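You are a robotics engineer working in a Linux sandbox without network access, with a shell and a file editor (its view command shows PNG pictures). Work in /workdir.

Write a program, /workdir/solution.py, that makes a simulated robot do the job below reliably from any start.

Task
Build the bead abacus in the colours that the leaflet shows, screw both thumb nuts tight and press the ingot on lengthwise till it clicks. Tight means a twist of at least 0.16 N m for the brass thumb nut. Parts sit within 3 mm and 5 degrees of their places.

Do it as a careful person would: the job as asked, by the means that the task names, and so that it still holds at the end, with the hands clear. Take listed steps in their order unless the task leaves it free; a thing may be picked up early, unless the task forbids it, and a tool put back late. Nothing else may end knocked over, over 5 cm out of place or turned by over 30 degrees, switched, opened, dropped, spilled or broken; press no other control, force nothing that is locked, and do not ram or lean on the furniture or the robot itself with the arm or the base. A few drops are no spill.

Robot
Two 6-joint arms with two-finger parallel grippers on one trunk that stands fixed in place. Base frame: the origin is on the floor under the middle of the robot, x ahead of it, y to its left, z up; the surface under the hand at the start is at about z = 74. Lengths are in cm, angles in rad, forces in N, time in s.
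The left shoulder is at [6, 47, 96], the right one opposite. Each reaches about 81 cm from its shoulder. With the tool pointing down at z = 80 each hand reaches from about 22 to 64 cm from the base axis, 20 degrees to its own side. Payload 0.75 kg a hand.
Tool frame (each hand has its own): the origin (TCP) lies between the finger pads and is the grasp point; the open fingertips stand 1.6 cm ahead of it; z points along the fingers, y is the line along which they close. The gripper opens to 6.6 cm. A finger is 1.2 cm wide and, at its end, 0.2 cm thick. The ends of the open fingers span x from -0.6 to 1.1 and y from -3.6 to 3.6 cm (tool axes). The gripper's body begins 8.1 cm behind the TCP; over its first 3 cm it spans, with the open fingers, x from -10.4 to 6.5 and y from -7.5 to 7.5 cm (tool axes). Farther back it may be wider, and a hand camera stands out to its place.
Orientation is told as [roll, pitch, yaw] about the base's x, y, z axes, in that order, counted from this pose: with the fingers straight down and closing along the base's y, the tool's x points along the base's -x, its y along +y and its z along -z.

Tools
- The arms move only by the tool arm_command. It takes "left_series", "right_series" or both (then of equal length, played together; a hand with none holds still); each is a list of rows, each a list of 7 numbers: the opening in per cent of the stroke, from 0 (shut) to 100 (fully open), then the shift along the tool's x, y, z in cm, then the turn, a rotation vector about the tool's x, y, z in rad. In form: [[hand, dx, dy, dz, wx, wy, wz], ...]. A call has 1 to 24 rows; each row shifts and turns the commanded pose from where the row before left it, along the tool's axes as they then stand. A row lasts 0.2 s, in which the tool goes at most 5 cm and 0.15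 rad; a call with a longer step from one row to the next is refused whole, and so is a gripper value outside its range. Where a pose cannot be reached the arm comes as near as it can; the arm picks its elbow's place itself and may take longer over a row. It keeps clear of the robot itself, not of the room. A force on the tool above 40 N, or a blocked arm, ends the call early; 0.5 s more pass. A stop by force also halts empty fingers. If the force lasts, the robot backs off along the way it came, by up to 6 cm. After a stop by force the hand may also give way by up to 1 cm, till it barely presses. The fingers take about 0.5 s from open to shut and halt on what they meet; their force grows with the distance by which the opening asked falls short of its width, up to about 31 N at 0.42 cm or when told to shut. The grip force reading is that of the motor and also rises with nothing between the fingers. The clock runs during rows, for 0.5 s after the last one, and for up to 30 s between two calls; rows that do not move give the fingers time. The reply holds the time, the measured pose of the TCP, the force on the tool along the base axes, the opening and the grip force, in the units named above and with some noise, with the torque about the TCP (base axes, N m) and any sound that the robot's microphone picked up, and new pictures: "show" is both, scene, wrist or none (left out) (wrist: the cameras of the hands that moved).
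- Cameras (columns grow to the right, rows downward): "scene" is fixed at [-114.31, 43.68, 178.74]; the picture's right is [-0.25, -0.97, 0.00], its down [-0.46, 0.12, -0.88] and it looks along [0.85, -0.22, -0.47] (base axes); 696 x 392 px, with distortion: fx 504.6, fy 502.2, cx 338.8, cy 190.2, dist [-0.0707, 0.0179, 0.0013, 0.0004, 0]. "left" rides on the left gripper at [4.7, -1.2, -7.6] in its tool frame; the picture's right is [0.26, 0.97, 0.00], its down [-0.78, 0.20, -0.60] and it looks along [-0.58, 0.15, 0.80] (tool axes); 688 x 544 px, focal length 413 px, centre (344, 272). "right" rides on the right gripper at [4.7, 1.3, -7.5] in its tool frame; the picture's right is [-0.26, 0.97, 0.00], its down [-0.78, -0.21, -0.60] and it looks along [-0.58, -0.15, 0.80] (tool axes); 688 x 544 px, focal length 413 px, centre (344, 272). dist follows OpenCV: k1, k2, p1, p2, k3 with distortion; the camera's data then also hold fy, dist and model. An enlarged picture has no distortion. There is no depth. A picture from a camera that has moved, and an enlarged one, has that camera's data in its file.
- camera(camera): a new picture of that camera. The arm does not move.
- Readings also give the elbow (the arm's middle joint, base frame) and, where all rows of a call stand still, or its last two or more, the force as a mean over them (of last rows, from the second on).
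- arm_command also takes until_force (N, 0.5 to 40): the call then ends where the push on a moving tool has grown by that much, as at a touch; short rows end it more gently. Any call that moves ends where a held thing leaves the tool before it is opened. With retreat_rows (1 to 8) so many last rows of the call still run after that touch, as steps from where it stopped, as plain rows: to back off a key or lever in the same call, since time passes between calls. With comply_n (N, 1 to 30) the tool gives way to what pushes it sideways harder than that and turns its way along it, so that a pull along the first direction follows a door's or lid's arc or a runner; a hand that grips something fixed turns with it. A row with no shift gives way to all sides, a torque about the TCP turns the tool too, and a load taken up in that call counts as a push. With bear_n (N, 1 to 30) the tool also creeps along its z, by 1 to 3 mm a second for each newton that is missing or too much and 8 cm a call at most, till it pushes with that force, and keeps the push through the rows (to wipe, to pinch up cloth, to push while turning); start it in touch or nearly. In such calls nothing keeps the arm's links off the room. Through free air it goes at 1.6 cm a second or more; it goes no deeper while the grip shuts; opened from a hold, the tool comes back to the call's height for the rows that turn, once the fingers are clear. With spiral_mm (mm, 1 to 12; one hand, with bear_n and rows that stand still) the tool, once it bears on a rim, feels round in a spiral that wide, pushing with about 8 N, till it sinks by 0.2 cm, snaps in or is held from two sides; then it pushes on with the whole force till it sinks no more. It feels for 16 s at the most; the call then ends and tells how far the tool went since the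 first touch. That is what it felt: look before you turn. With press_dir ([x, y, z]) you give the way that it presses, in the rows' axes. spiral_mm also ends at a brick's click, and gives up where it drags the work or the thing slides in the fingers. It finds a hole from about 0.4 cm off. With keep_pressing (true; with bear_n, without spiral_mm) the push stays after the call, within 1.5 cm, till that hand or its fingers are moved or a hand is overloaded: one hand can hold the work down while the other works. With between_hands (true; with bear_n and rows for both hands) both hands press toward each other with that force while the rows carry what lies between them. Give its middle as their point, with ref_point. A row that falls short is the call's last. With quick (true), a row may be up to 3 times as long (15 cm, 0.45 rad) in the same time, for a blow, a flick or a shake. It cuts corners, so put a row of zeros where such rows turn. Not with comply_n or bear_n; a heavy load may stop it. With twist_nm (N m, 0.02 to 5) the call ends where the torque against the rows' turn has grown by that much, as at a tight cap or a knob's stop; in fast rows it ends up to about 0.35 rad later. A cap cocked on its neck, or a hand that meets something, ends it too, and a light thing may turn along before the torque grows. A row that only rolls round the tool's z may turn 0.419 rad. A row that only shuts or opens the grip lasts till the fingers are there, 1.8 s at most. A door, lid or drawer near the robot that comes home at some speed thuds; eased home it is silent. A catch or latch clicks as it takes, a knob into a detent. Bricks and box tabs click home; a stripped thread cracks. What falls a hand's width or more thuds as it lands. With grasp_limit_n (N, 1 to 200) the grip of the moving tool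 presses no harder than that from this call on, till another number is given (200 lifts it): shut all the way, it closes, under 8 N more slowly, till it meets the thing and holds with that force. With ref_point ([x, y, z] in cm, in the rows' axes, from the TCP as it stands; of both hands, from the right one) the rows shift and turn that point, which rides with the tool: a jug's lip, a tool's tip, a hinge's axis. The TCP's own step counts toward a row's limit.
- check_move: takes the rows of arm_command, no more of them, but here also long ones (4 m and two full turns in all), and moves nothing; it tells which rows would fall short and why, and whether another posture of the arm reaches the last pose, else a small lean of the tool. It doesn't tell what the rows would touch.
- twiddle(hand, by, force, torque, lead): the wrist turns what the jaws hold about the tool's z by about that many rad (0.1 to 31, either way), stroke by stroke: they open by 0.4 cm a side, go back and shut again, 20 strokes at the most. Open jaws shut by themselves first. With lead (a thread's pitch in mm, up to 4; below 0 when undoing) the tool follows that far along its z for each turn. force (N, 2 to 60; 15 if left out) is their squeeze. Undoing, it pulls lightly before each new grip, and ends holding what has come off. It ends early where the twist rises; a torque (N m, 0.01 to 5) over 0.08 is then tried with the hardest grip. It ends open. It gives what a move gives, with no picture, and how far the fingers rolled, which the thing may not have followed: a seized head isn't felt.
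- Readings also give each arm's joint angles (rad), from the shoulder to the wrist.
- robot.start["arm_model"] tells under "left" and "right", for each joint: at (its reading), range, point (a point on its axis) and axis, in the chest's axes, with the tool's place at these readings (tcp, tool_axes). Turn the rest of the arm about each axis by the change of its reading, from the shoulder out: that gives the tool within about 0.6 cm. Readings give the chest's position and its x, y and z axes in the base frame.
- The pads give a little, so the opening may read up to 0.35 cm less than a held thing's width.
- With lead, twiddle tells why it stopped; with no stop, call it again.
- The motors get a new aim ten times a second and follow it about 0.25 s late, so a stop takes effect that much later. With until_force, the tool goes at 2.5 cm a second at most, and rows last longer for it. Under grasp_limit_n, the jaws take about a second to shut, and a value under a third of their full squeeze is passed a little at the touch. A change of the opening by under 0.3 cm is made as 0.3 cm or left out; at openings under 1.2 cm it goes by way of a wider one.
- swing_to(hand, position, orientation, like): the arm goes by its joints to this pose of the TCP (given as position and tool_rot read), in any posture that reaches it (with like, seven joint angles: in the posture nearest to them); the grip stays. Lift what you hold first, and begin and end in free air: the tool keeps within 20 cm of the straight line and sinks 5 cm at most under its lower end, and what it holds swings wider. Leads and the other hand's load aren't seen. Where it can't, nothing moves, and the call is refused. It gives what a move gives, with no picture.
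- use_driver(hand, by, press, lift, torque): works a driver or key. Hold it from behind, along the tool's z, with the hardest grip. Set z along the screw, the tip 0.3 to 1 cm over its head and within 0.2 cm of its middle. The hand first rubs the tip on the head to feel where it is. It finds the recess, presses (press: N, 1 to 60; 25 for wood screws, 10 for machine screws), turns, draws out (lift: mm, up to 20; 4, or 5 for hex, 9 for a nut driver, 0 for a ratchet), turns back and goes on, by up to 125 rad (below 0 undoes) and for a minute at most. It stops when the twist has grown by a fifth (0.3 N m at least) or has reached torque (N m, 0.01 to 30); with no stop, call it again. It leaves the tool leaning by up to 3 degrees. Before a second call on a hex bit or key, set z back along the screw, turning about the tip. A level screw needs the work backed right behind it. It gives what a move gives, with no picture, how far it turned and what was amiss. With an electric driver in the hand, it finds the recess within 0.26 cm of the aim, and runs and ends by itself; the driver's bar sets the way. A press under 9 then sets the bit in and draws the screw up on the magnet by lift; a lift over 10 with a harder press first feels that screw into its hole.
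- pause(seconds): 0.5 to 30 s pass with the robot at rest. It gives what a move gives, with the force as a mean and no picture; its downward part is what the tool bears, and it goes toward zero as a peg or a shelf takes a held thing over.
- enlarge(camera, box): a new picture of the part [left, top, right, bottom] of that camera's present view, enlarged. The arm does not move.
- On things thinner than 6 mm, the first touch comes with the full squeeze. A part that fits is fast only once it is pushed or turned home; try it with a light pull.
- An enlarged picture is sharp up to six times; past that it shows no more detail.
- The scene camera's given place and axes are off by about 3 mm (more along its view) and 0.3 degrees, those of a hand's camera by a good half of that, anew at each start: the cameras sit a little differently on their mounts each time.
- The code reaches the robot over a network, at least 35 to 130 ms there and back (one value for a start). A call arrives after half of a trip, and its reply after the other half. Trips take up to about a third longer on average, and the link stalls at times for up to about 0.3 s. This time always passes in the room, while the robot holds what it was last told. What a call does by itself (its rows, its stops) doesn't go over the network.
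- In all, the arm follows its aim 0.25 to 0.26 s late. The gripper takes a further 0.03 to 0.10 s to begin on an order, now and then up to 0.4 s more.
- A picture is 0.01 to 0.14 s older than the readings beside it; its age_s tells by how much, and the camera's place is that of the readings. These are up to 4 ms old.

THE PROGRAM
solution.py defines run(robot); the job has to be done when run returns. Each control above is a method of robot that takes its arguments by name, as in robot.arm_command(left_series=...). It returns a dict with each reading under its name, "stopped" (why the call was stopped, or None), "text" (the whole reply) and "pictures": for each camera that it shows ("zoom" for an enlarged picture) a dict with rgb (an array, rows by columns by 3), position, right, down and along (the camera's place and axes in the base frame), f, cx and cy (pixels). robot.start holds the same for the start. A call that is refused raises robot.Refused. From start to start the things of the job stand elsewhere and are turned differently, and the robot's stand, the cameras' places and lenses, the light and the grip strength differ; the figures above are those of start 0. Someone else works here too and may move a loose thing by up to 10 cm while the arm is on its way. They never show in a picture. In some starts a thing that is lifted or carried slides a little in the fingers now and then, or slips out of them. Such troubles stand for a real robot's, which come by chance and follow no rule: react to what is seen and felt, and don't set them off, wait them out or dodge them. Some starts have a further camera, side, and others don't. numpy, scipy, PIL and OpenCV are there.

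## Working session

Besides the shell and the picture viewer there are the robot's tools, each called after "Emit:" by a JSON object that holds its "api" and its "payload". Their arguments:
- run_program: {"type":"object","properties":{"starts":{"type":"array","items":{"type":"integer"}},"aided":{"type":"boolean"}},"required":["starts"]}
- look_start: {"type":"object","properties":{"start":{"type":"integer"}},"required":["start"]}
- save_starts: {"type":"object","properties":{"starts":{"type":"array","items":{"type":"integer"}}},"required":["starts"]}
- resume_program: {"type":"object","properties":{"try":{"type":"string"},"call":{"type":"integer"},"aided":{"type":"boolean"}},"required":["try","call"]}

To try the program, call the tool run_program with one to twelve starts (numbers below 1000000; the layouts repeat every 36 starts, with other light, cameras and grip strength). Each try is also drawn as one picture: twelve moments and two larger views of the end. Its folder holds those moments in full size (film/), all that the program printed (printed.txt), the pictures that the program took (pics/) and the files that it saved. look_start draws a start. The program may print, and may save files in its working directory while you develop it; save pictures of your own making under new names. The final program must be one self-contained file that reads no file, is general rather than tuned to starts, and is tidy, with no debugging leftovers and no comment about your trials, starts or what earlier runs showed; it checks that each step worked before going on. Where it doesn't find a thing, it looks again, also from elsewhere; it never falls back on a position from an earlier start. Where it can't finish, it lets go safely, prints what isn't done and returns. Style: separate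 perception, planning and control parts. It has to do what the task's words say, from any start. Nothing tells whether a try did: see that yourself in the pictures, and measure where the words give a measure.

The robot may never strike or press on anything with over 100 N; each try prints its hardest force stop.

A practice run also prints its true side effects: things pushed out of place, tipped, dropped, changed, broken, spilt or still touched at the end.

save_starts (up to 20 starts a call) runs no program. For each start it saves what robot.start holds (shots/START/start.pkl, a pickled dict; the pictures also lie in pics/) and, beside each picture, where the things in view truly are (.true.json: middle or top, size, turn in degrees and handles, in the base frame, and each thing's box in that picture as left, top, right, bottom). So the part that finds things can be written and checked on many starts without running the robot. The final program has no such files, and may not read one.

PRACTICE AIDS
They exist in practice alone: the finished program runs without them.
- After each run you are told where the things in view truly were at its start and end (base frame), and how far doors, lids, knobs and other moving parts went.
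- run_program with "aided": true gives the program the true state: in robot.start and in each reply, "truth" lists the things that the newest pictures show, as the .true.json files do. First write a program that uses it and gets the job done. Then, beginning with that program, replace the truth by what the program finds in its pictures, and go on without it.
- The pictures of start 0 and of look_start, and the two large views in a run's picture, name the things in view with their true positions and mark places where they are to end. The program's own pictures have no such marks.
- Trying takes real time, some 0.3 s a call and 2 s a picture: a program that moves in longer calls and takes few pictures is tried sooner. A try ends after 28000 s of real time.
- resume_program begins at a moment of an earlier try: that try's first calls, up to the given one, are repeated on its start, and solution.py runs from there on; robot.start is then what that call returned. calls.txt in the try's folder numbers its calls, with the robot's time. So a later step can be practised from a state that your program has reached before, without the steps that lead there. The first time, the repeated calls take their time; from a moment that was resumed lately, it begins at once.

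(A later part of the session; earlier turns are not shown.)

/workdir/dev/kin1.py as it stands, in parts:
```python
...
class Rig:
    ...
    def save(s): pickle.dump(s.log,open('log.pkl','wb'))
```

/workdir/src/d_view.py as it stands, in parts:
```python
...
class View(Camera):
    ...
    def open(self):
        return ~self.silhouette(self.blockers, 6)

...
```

```bash
cd /workdir; ls runs | tail -20; ls runs/026_start1001 runs/026_start1001/film; cmp solution.py snap/final_v1.py && echo same; wc -l solution.py
```

```text
023_start3
023_start6
024_start123
024_start125
024_start127
024_start128
024_start129
024_start130
025_start128
025_start129
025_start132
025_start133
025_start134
025_start135
026_start1001
026_start2010
026_start3019
026_start4029
026_start5002
026_start6012
runs/026_start1001:
calls.txt
film
film.png
pics
printed.txt
solution.py

runs/026_start1001/film:
00_0s.png
01_38s.png
02_95s.png
03_141s.png
04_208s.png
05_292s.png
06_454s.png
07_630s.png
08_775s.png
09_907s.png
10_1117s.png
11_1302s.png
same
2169 solution.py
```

```bash
cd /workdir; for s in 1001 2010 3019 4029 5002 6012; do echo == $s; cat runs/026_start$s/printed.txt; ls runs/026_start$s/pics | tail -3; done; python3 -c "
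from PIL import Image
im=Image.open('runs/026_start1001/film.png');print(im.size)
import glob
print(Image.open(sorted(glob.glob('runs/026_start1001/film/*'))[-1]).size)
"
```

```text
== 1001
A nut is tight at 0.210 N m after 6.20 turns.
A nut is tight at 0.210 N m after 6.23 turns.
The ingot has clicked.
The abacus is built.
818_left.png
843_left.json
843_left.png
== 2010
A nut is tight at 0.210 N m after 6.17 turns.
A nut is tight at 0.210 N m after 6.26 turns.
The ingot has clicked.
The abacus is built.
793_left.png
802_left.json
802_left.png
== 3019
Setback: the fingers didn't close on the red
A nut is tight at 0.210 N m after 6.20 turns.
Setback: the right hand doesn't get to where it should
A nut is tight at 0.210 N m after 6.14 turns.
The ingot has clicked.
The abacus is built.
911_right.png
921_right.json
921_right.png
== 4029
Setback: the nut part isn't where it was
A nut is tight at 0.210 N m after 6.14 turns.
A nut is tight at 0.210 N m after 6.21 turns.
The ingot has clicked.
The abacus is built.
899_right.png
909_right.json
909_right.png
== 5002
Setback: the fingers didn't close on the white
A nut is tight at 0.210 N m after 6.25 turns.
Setback: the nut part doesn't show between the fingers
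A nut is tight at 0.210 N m after 6.20 turns.
The ingot has clicked.
The abacus is built.
952_right.png
962_right.json
962_right.png
== 6012
A nut is tight at 0.210 N m after 6.19 turns.
A nut is tight at 0.210 N m after 6.14 turns.
The ingot has clicked.
The abacus is built.
823_left.png
832_left.json
832_left.png
(1280, 1000)
(640, 400)
```

View /workdir/runs/026_start1001/film.png

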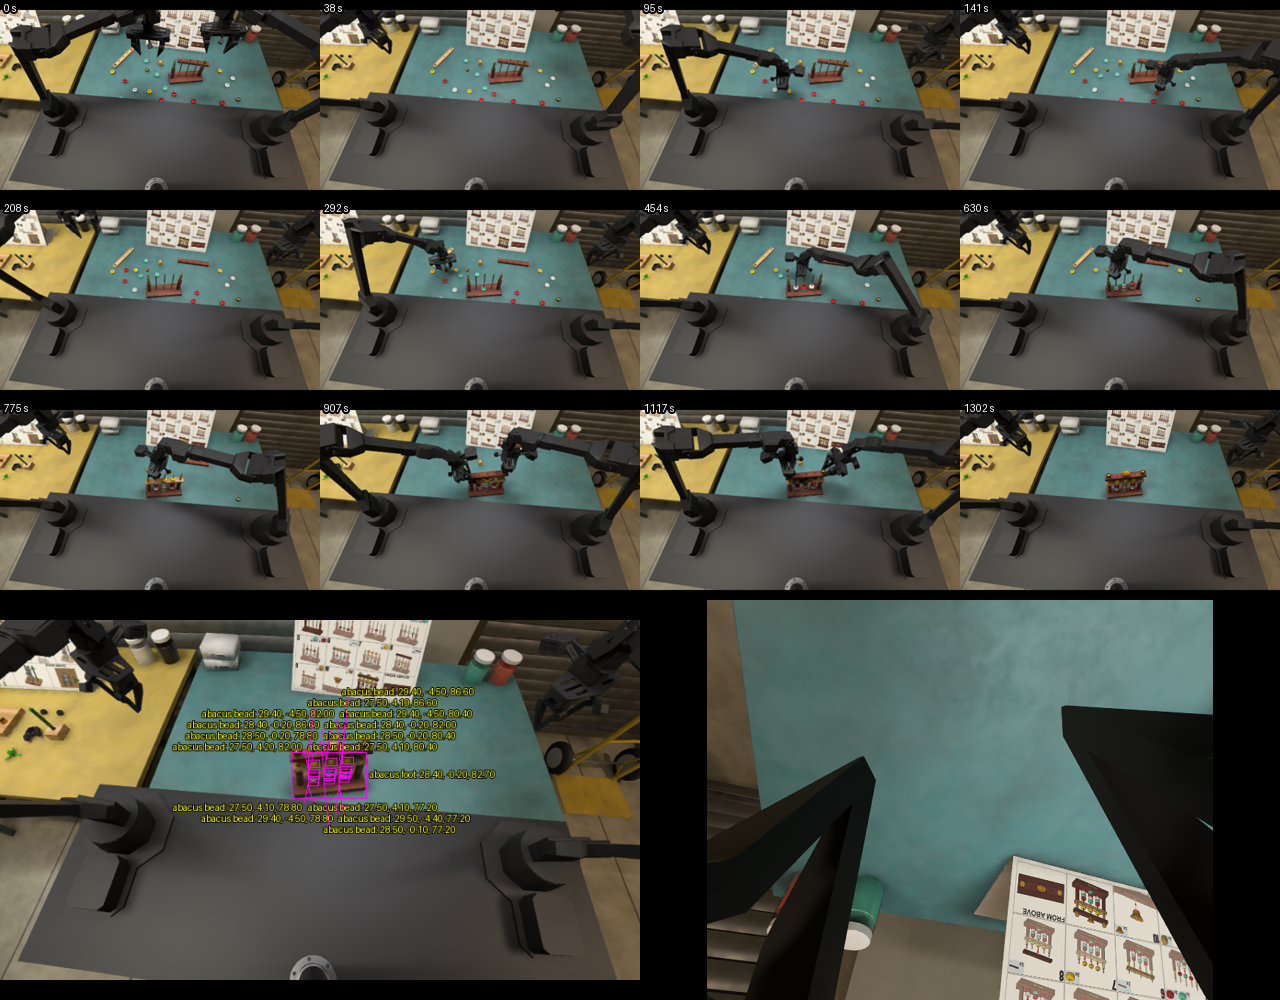

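```bash
cd /workdir; cat > tmp/endview.py <<'EOF'
import sys,glob,os
from PIL import Image, ImageDraw
run=sys.argv[1]; starts=sys.argv[2:]
tiles=[]
for s in starts:
    d=f'runs/{run}_start{s}'
    pics=sorted(glob.glob(d+'/pics/*.png'),key=lambda p:int(os.path.basename(p).split('_')[0]))
    print(s,[os.path.basename(p) for p in pics[-12:]])
EOF
python3 tmp/endview.py 026 1001 2010 3019 4029 5002 6012; tail -45 runs/026_start1001/calls.txt | cut -c1-200
```

```text
1001 ['766_left.png', '778_left.png', '780_left.png', '783_left.png', '786_right.png', '792_right.png', '801_left.png', '807_left.png', '812_left.png', '815_left.png', '818_left.png', '843_left.png']
2010 ['749_right.png', '755_right.png', '757_right.png', '769_right.png', '772_right.png', '774_right.png', '777_left.png', '782_left.png', '785_left.png', '788_left.png', '793_left.png', '802_left.png']
3019 ['869_left.png', '871_left.png', '876_left.png', '878_left.png', '889_left.png', '891_left.png', '894_right.png', '899_right.png', '904_right.png', '907_right.png', '911_right.png', '921_right.png']
4029 ['852_right.png', '854_right.png', '865_right.png', '867_right.png', '870_right.png', '873_left.png', '877_right.png', '882_right.png', '886_right.png', '889_right.png', '899_right.png', '909_right.png']
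5002 ['914_left.png', '916_left.png', '922_left.png', '924_left.png', '935_left.png', '937_left.png', '940_right.png', '944_right.png', '947_right.png', '950_right.png', '952_right.png', '962_right.png']
6012 ['777_left.png', '782_left.png', '784_left.png', '796_left.png', '798_left.png', '801_left.png', '804_left.png', '809_left.png', '814_left.png', '817_left.png', '823_left.png', '832_left.png']
741 1224.6 s arm_command
742 1228.7 s arm_command
743 1228.8 s camera
744 1230.5 s arm_command
745 1232.3 s arm_command
746 1233.3 s arm_command
747 1234.4 s arm_command
748 1235.6 s arm_command
749 1235.7 s camera
750 1238.2 s arm_command
751 1243.6 s arm_command
752 1244.5 s arm_command
753 1244.6 s camera
754 1252.6 s arm_command
755 1254.0 s arm_command
756 1254.1 s camera
757 1255.2 s arm_command
758 1257.2 s arm_command
759 1257.3 s camera
760 1259.0 s arm_command
761 1260.6 s arm_command
762 1262.2 s arm_command
763 1263.9 s arm_command
764 1265.5 s arm_command
765 1267.1 s arm_command
766 1268.8 s arm_command
767 1270.4 s arm_command
768 1272.2 s arm_command
769 1273.9 s arm_command
770 1275.3 s arm_command
771 1276.5 s arm_command
772 1278.2 s arm_command
773 1279.8 s arm_command
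774 1281.4 s arm_command
775 1283.1 s arm_command
776 1284.7 s arm_command
777 1286.3 s arm_command
778 1288.0 s arm_command
779 1289.6 s arm_command
780 1291.0 s arm_command
781 1292.3 s arm_command
782 1294.3 s arm_command
783 1297.8 s arm_command
784 1297.9 s camera
785 1302.3 s arm_command
```

```bash
cd /workdir; wc -l src/*.py; sed -n 1,400p src/j_job.py
```

```text
    19 src/a_head.py
   128 src/b_geometry.py
   119 src/c_shapes.py
   178 src/d_view.py
   173 src/e_finding.py
   157 src/f_scene.py
    87 src/f_seen_close.py
   496 src/g_planning.py
   234 src/h_arm.py
   355 src/i_hand.py
   203 src/j_job.py
  2149 total
# ---------------------------------------------------------------- the job

TABLE = 74.0
KIT_SIZE = 20           # loose parts: fifteen beads, beam, rail, two nuts and the ingot
PATIENCE = 4            # attempts in a row that may get no further
UNUSABLE_DATA = (ValueError, IndexError, ArithmeticError, cv2.error)    # raised by a hopeless picture
STEP_NAMES = ["the first row of beads", "the second row of beads", "the third row of beads",
              "the fourth row of beads", "the beam", "the upper row of beads", "the top rail",
              "the thumb nuts", "the ingot"]


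class Job:
    def __init__(self, robot):
        self.arms = [Arm(robot, side) for side in ("left", "right")]
        self.arms[0].partner, self.arms[1].partner = self.arms[::-1]
        self.busy = None            # the one arm that isn't parked
        self.scene = None
        self.steps = None
        self.steps_done = 0
        self.rounds = 0
        self.calibrated = False

    def hand(self, arm):
        """This arm's hand, with the other one out of its way."""
        if self.busy is not arm:
            self.park()
        self.busy = arm
        return Hand(arm, self.scene)

    def park(self):
        if arm := self.busy:
            Hand(arm, self.scene).park()
            self.busy = None

    def look(self, marks, facings, distances, bodies, tried):
        """A view of the marks from a place that hasn't been tried."""
        arms = sorted(self.arms, key=lambda arm: arm is not self.busy)
        plan = plan_look(arms, self.scene, marks, facings, distances, bodies, tried)
        if plan is None:
            raise Setback("there is no place to look from")
        arm, tool = plan
        hand = self.hand(arm)
        arm.opening = FULL_OPENING
        hand.travel(tool)
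        view = arm.view()
        tried.append(view.eye)
        return view

    # taking stock

    def take_round(self):
        """Pictures of the whole table, as (arm, picture, joint readings)."""
        shots = []
        for arm in self.arms:
            arm.opening = FULL_OPENING
            arm.swing(station(arm, *PARKED))
        for arm in self.arms:
            for tool in round_of_views(arm, self.rounds):
                arm.move(tool, speed=1.0)
                shots.append((arm, *arm.snapshot()))
            arm.move(station(arm, *PARKED), speed=1.0)
        self.rounds += 1
        return shots

    def calibrate(self, shots):
        for arm in self.arms:
            arm.mount = camera_mount([picture for a, picture, _ in shots if a is arm], arm.told_mount)
        offsets = calibrate([(arm.model, arm.mount, q, arm.view_of(picture, q))
                             for arm, picture, q in shots], TABLE)
        for arm in self.arms if offsets else ():
            arm.offsets = offsets[arm.model]
        self.calibrated = offsets is not None

    def survey(self):
        """Finds all things afresh; looks again from elsewhere while any is missing."""
        self.park()
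        shots, known = [], self.scene
        for _ in range(2):
            shots += self.take_round()
            if not self.calibrated:
                self.calibrate(shots)
            views = [arm.view_of(picture, q) for arm, picture, q in shots]
            leaflet = known.leaflet if self.steps else find_leaflet(views, TABLE)
            foot = find_foot(views, TABLE)
            if not self.calibrated or leaflet is None or foot is None:
                continue
            self.scene = Scene(views, TABLE, leaflet, foot, known)
            if len(self.scene.parts) + len(self.scene.mounted) >= KIT_SIZE:
                break
        if self.scene is known:
            raise Setback("the kit and its leaflet aren't to be seen")

    def read_steps(self):
        """Reads the leaflet, till all rows are clear and agree with the beads on the table."""
        scene, sights, tried = self.scene, [], []
        unread, beads = BEAD_STEPS, Counter(part.kind for part in scene.parts if part.kind in COLOURS)
        for _ in range(6):
            marks = on_sheet(scene.leaflet, np.vstack([unread + [side, 0] for side in (-5, 0, 4)]))
            view = self.look(marks, [(scene.leaflet @ SHEET)[:3, 2]], (32, 40),
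                             [(scene.shape_of(scene.foot), scene.foot.pose)], tried)
            if (leaflet := locate_leaflet(view, scene.leaflet)) is not None:
                sights.append((view, leaflet))
                scene.leaflet = upright(*leaflet[:2, 3], scene.table, yaw_of(leaflet))
            rows = read_leaflet(sights)
            if all(rows) and not beads - Counter(sum(rows, ())):
                self.steps = steps_for(rows)
                return
            unread = BEAD_STEPS if all(rows) else BEAD_STEPS[[row is None for row in rows]]
        raise Setback("the leaflet can't be read")

    def inspect(self, slots):
        """The poses in the foot of the parts that show on these slots' pins, from one side or another."""
        scene, seen, tried = self.scene, {}, []
        for _ in range(3):
            unsure = [slot for slot in slots if slot not in seen or not is_seated(slot, seen[slot])]
            if not unsure:
                break
            foot = scene.foot.pose
            marks = np.vstack([apply(foot @ slot.pose, rectangle(*SIZE[slot.kind]) * [0.6, 0.6, 1])
                               for slot in unsure])
            facings = [foot[:3, :3] @ [0, side * 0.7, 0.7] for side in (-1, 1)]
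            view = self.look(marks, facings, (20, 27), [(scene.shape_of(scene.foot, slots), foot)], tried)
            foot = locate_foot(view, scene, foot)
            if foot is not None:
                scene.place_foot(foot)
                found = {slot: locate_mounted(view, scene, foot, slot) for slot in unsure}
                seen.update({slot: T for slot, T in found.items() if T is not None})
        return seen

    # building

    def planner(self):
        return Planner(self.arms, self.scene, sum(self.steps, []))

    def take_up(self, step):
        """Finds out whether parts that are missing from the table have got onto their pins."""
        scene = self.scene
        missing = Counter(slot.kind for slot in self.planner().slots) - Counter(p.kind for p in scene.parts)
        slots = [slot for slot in step if slot not in scene.mounted and slot.kind in missing]
        for slot, seen in self.inspect(slots).items():
            if slot.kind in FASTENED and (task := self.planner().plan_regrip(slot, seen)):
                self.hand(task.arm).refasten(task)
                self.inspect([slot])
            elif slot.kind not in FASTENED and is_seated(slot, seen):
                scene.mounted.append(slot)

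    def build_step(self, step):
        for _ in range(25):
            if all(slot in self.scene.mounted for slot in step):
                break
            task = self.planner().next_task(step, self.busy)
            if task is None:
                raise Setback("a part is missing or out of reach")
            self.hand(task.arm).perform(task)
            if task.part is self.scene.foot:
                self.survey()
            elif task.slot and task.slot.kind == "nut":
                self.inspect([task.slot])
        seen = self.inspect(step)
        amiss = [slot for slot in step if slot not in seen or not is_seated(slot, seen[slot])]
        if amiss:
            self.scene.mounted[:] = [slot for slot in self.scene.mounted if slot not in amiss]
            raise Setback("not all parts show in their places")

    def stand_clear(self):
        """Lets go of whatever is in the hand, and parks the arm."""
        if self.busy:
            hand = Hand(self.busy, self.scene)
            hand.let_go(room=0.8 * (self.busy.opening == 0))
            hand.rise(LIFT)
        self.park()

    @property
    def progress(self):
        return self.steps_done + (len(self.scene.mounted) if self.scene else 0)

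    def attempt(self):
        """Takes stock and builds on from where the work stands."""
        self.stand_clear()
        self.survey()
        if self.steps is None:
            self.read_steps()
        for step in self.steps[self.steps_done:]:
            self.take_up(step)
            self.build_step(step)
            self.steps_done += 1
        self.park()


def run(robot):
    job, furthest, patience = Job(robot), 0, PATIENCE
    while patience:
        try:
            job.attempt()
            print("The abacus is built.")
            return
        except (Setback, *UNUSABLE_DATA) as setback:
            print("Setback:", setback)
        patience = PATIENCE if job.progress > furthest else patience - 1
        furthest = max(furthest, job.progress)
    with suppress(Setback, *UNUSABLE_DATA):
        job.stand_clear()
    print("Not done:", ", ".join(STEP_NAMES[job.steps_done:]) or "parking the arms")
```

```bash
cd /workdir; cat > tmp/endview.py <<'EOF'
import sys,glob,os,json
import numpy as np
from PIL import Image, ImageDraw
run=sys.argv[1]; starts=sys.argv[2:]
W,H=688,544
out=Image.new('RGB',(W*3,H*((len(starts)+2)//3)))
for i,s in enumerate(starts):
    d=f'runs/{run}_start{s}'
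    pics=sorted(glob.glob(d+'/pics/*.png'),key=lambda p:int(os.path.basename(p).split('_')[0]))
    im=Image.open(pics[-1]).convert('RGB')
    ImageDraw.Draw(im).text((5,5),f'{s} {os.path.basename(pics[-1])}',fill=(255,255,0))
    out.paste(im,((i%3)*W,(i//3)*H))
out.save(f'tmp/end_{run}.png')
EOF
python3 tmp/endview.py 026 1001 2010 3019 4029 5002 6012
```

```text
(no output)
```

View /workdir/tmp/end_026.png

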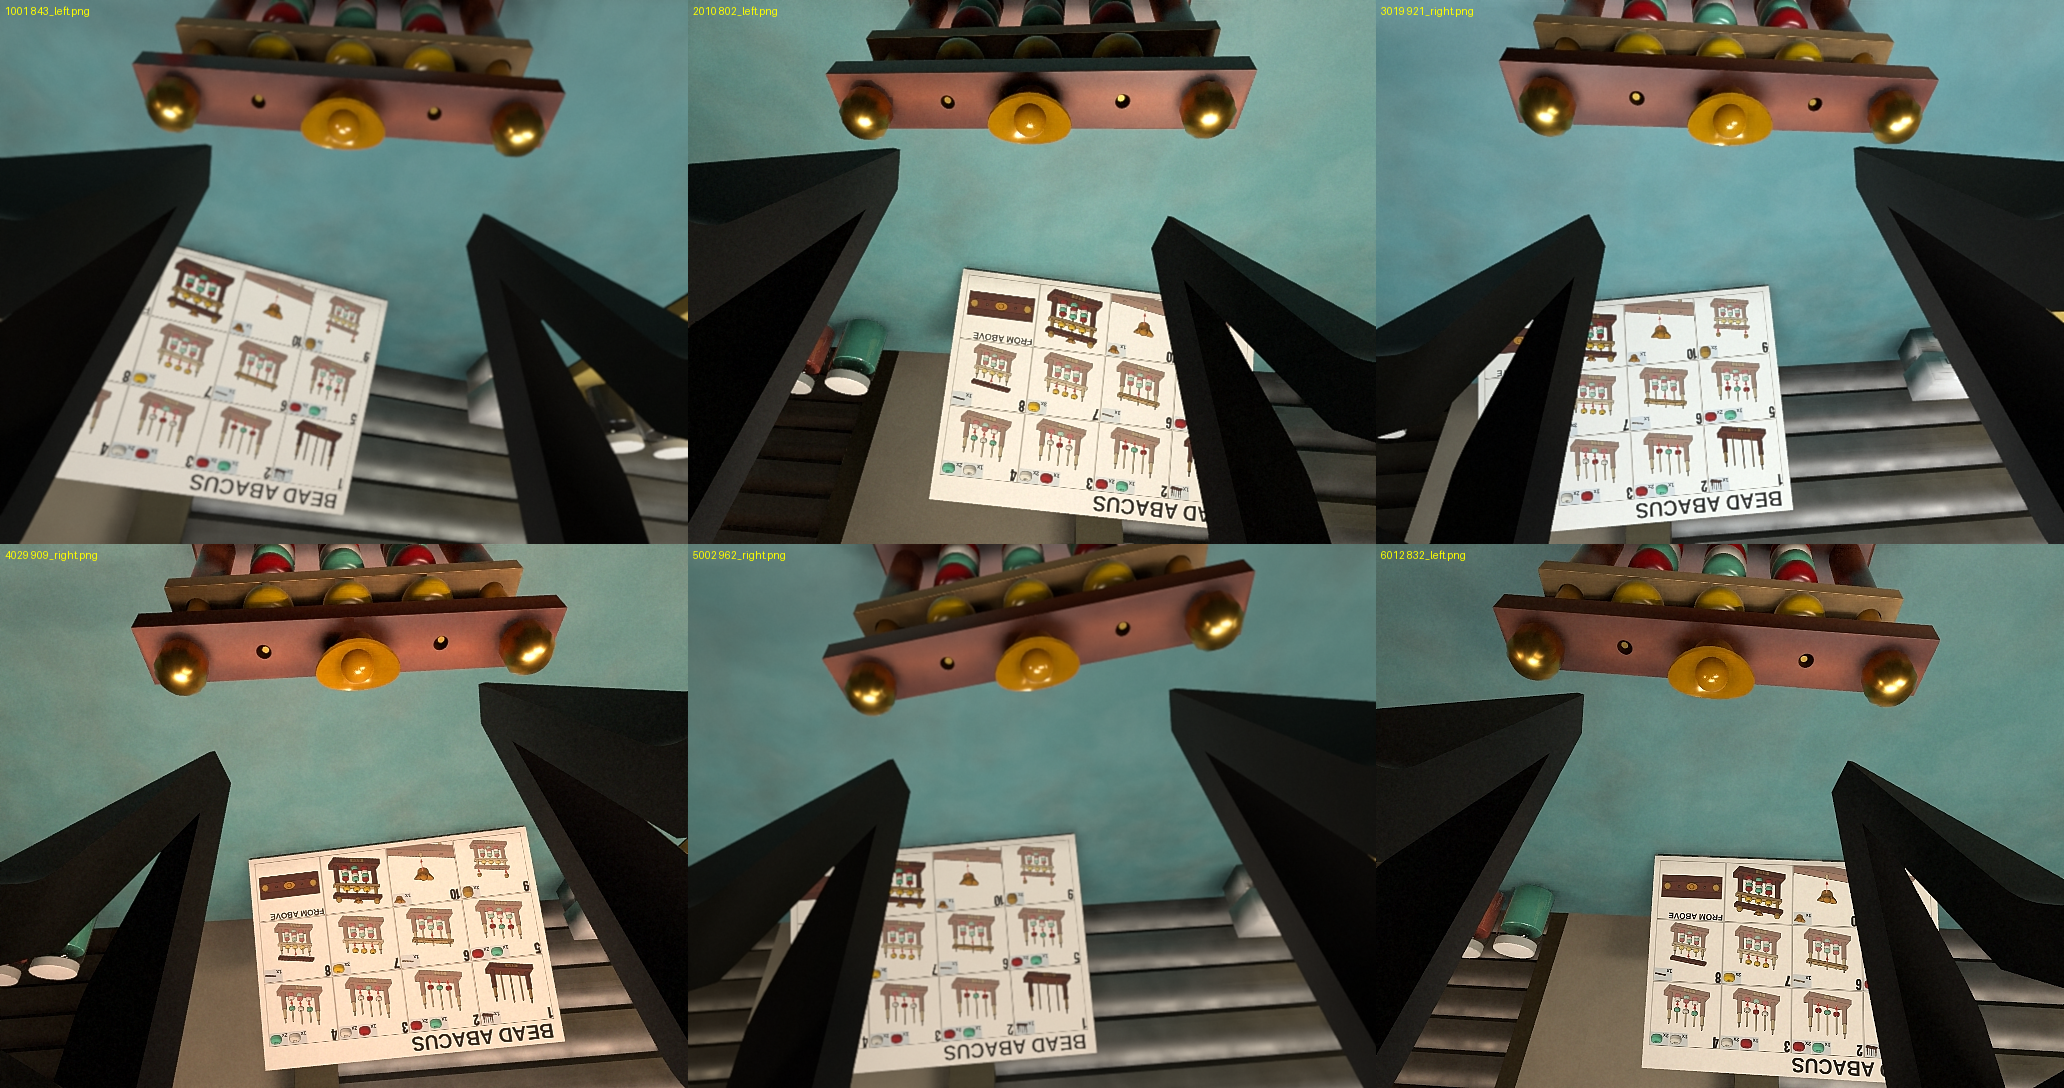

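```bash
cd /workdir; cat > tmp/endfilm.py <<'EOF'
import sys,glob,os
from PIL import Image, ImageDraw
run=sys.argv[1]; starts=sys.argv[2:]
out=Image.new('RGB',(640*3,480*((len(starts)+2)//3)))
for i,s in enumerate(starts):
    f=sorted(glob.glob(f'runs/{run}_start{s}/film/*'))[-1]
    im=Image.open(f).convert('RGB').crop((250,90,410,210)).resize((640,480),Image.LANCZOS)
    ImageDraw.Draw(im).text((5,5),f'{s} {os.path.basename(f)}',fill=(255,255,0))
    out.paste(im,((i%3)*640,(i//3)*480))
out.save(f'tmp/endfilm_{run}.png')
EOF
python3 tmp/endfilm.py 026 1001 2010 3019 4029 5002 6012
```

```text
(no output)
```

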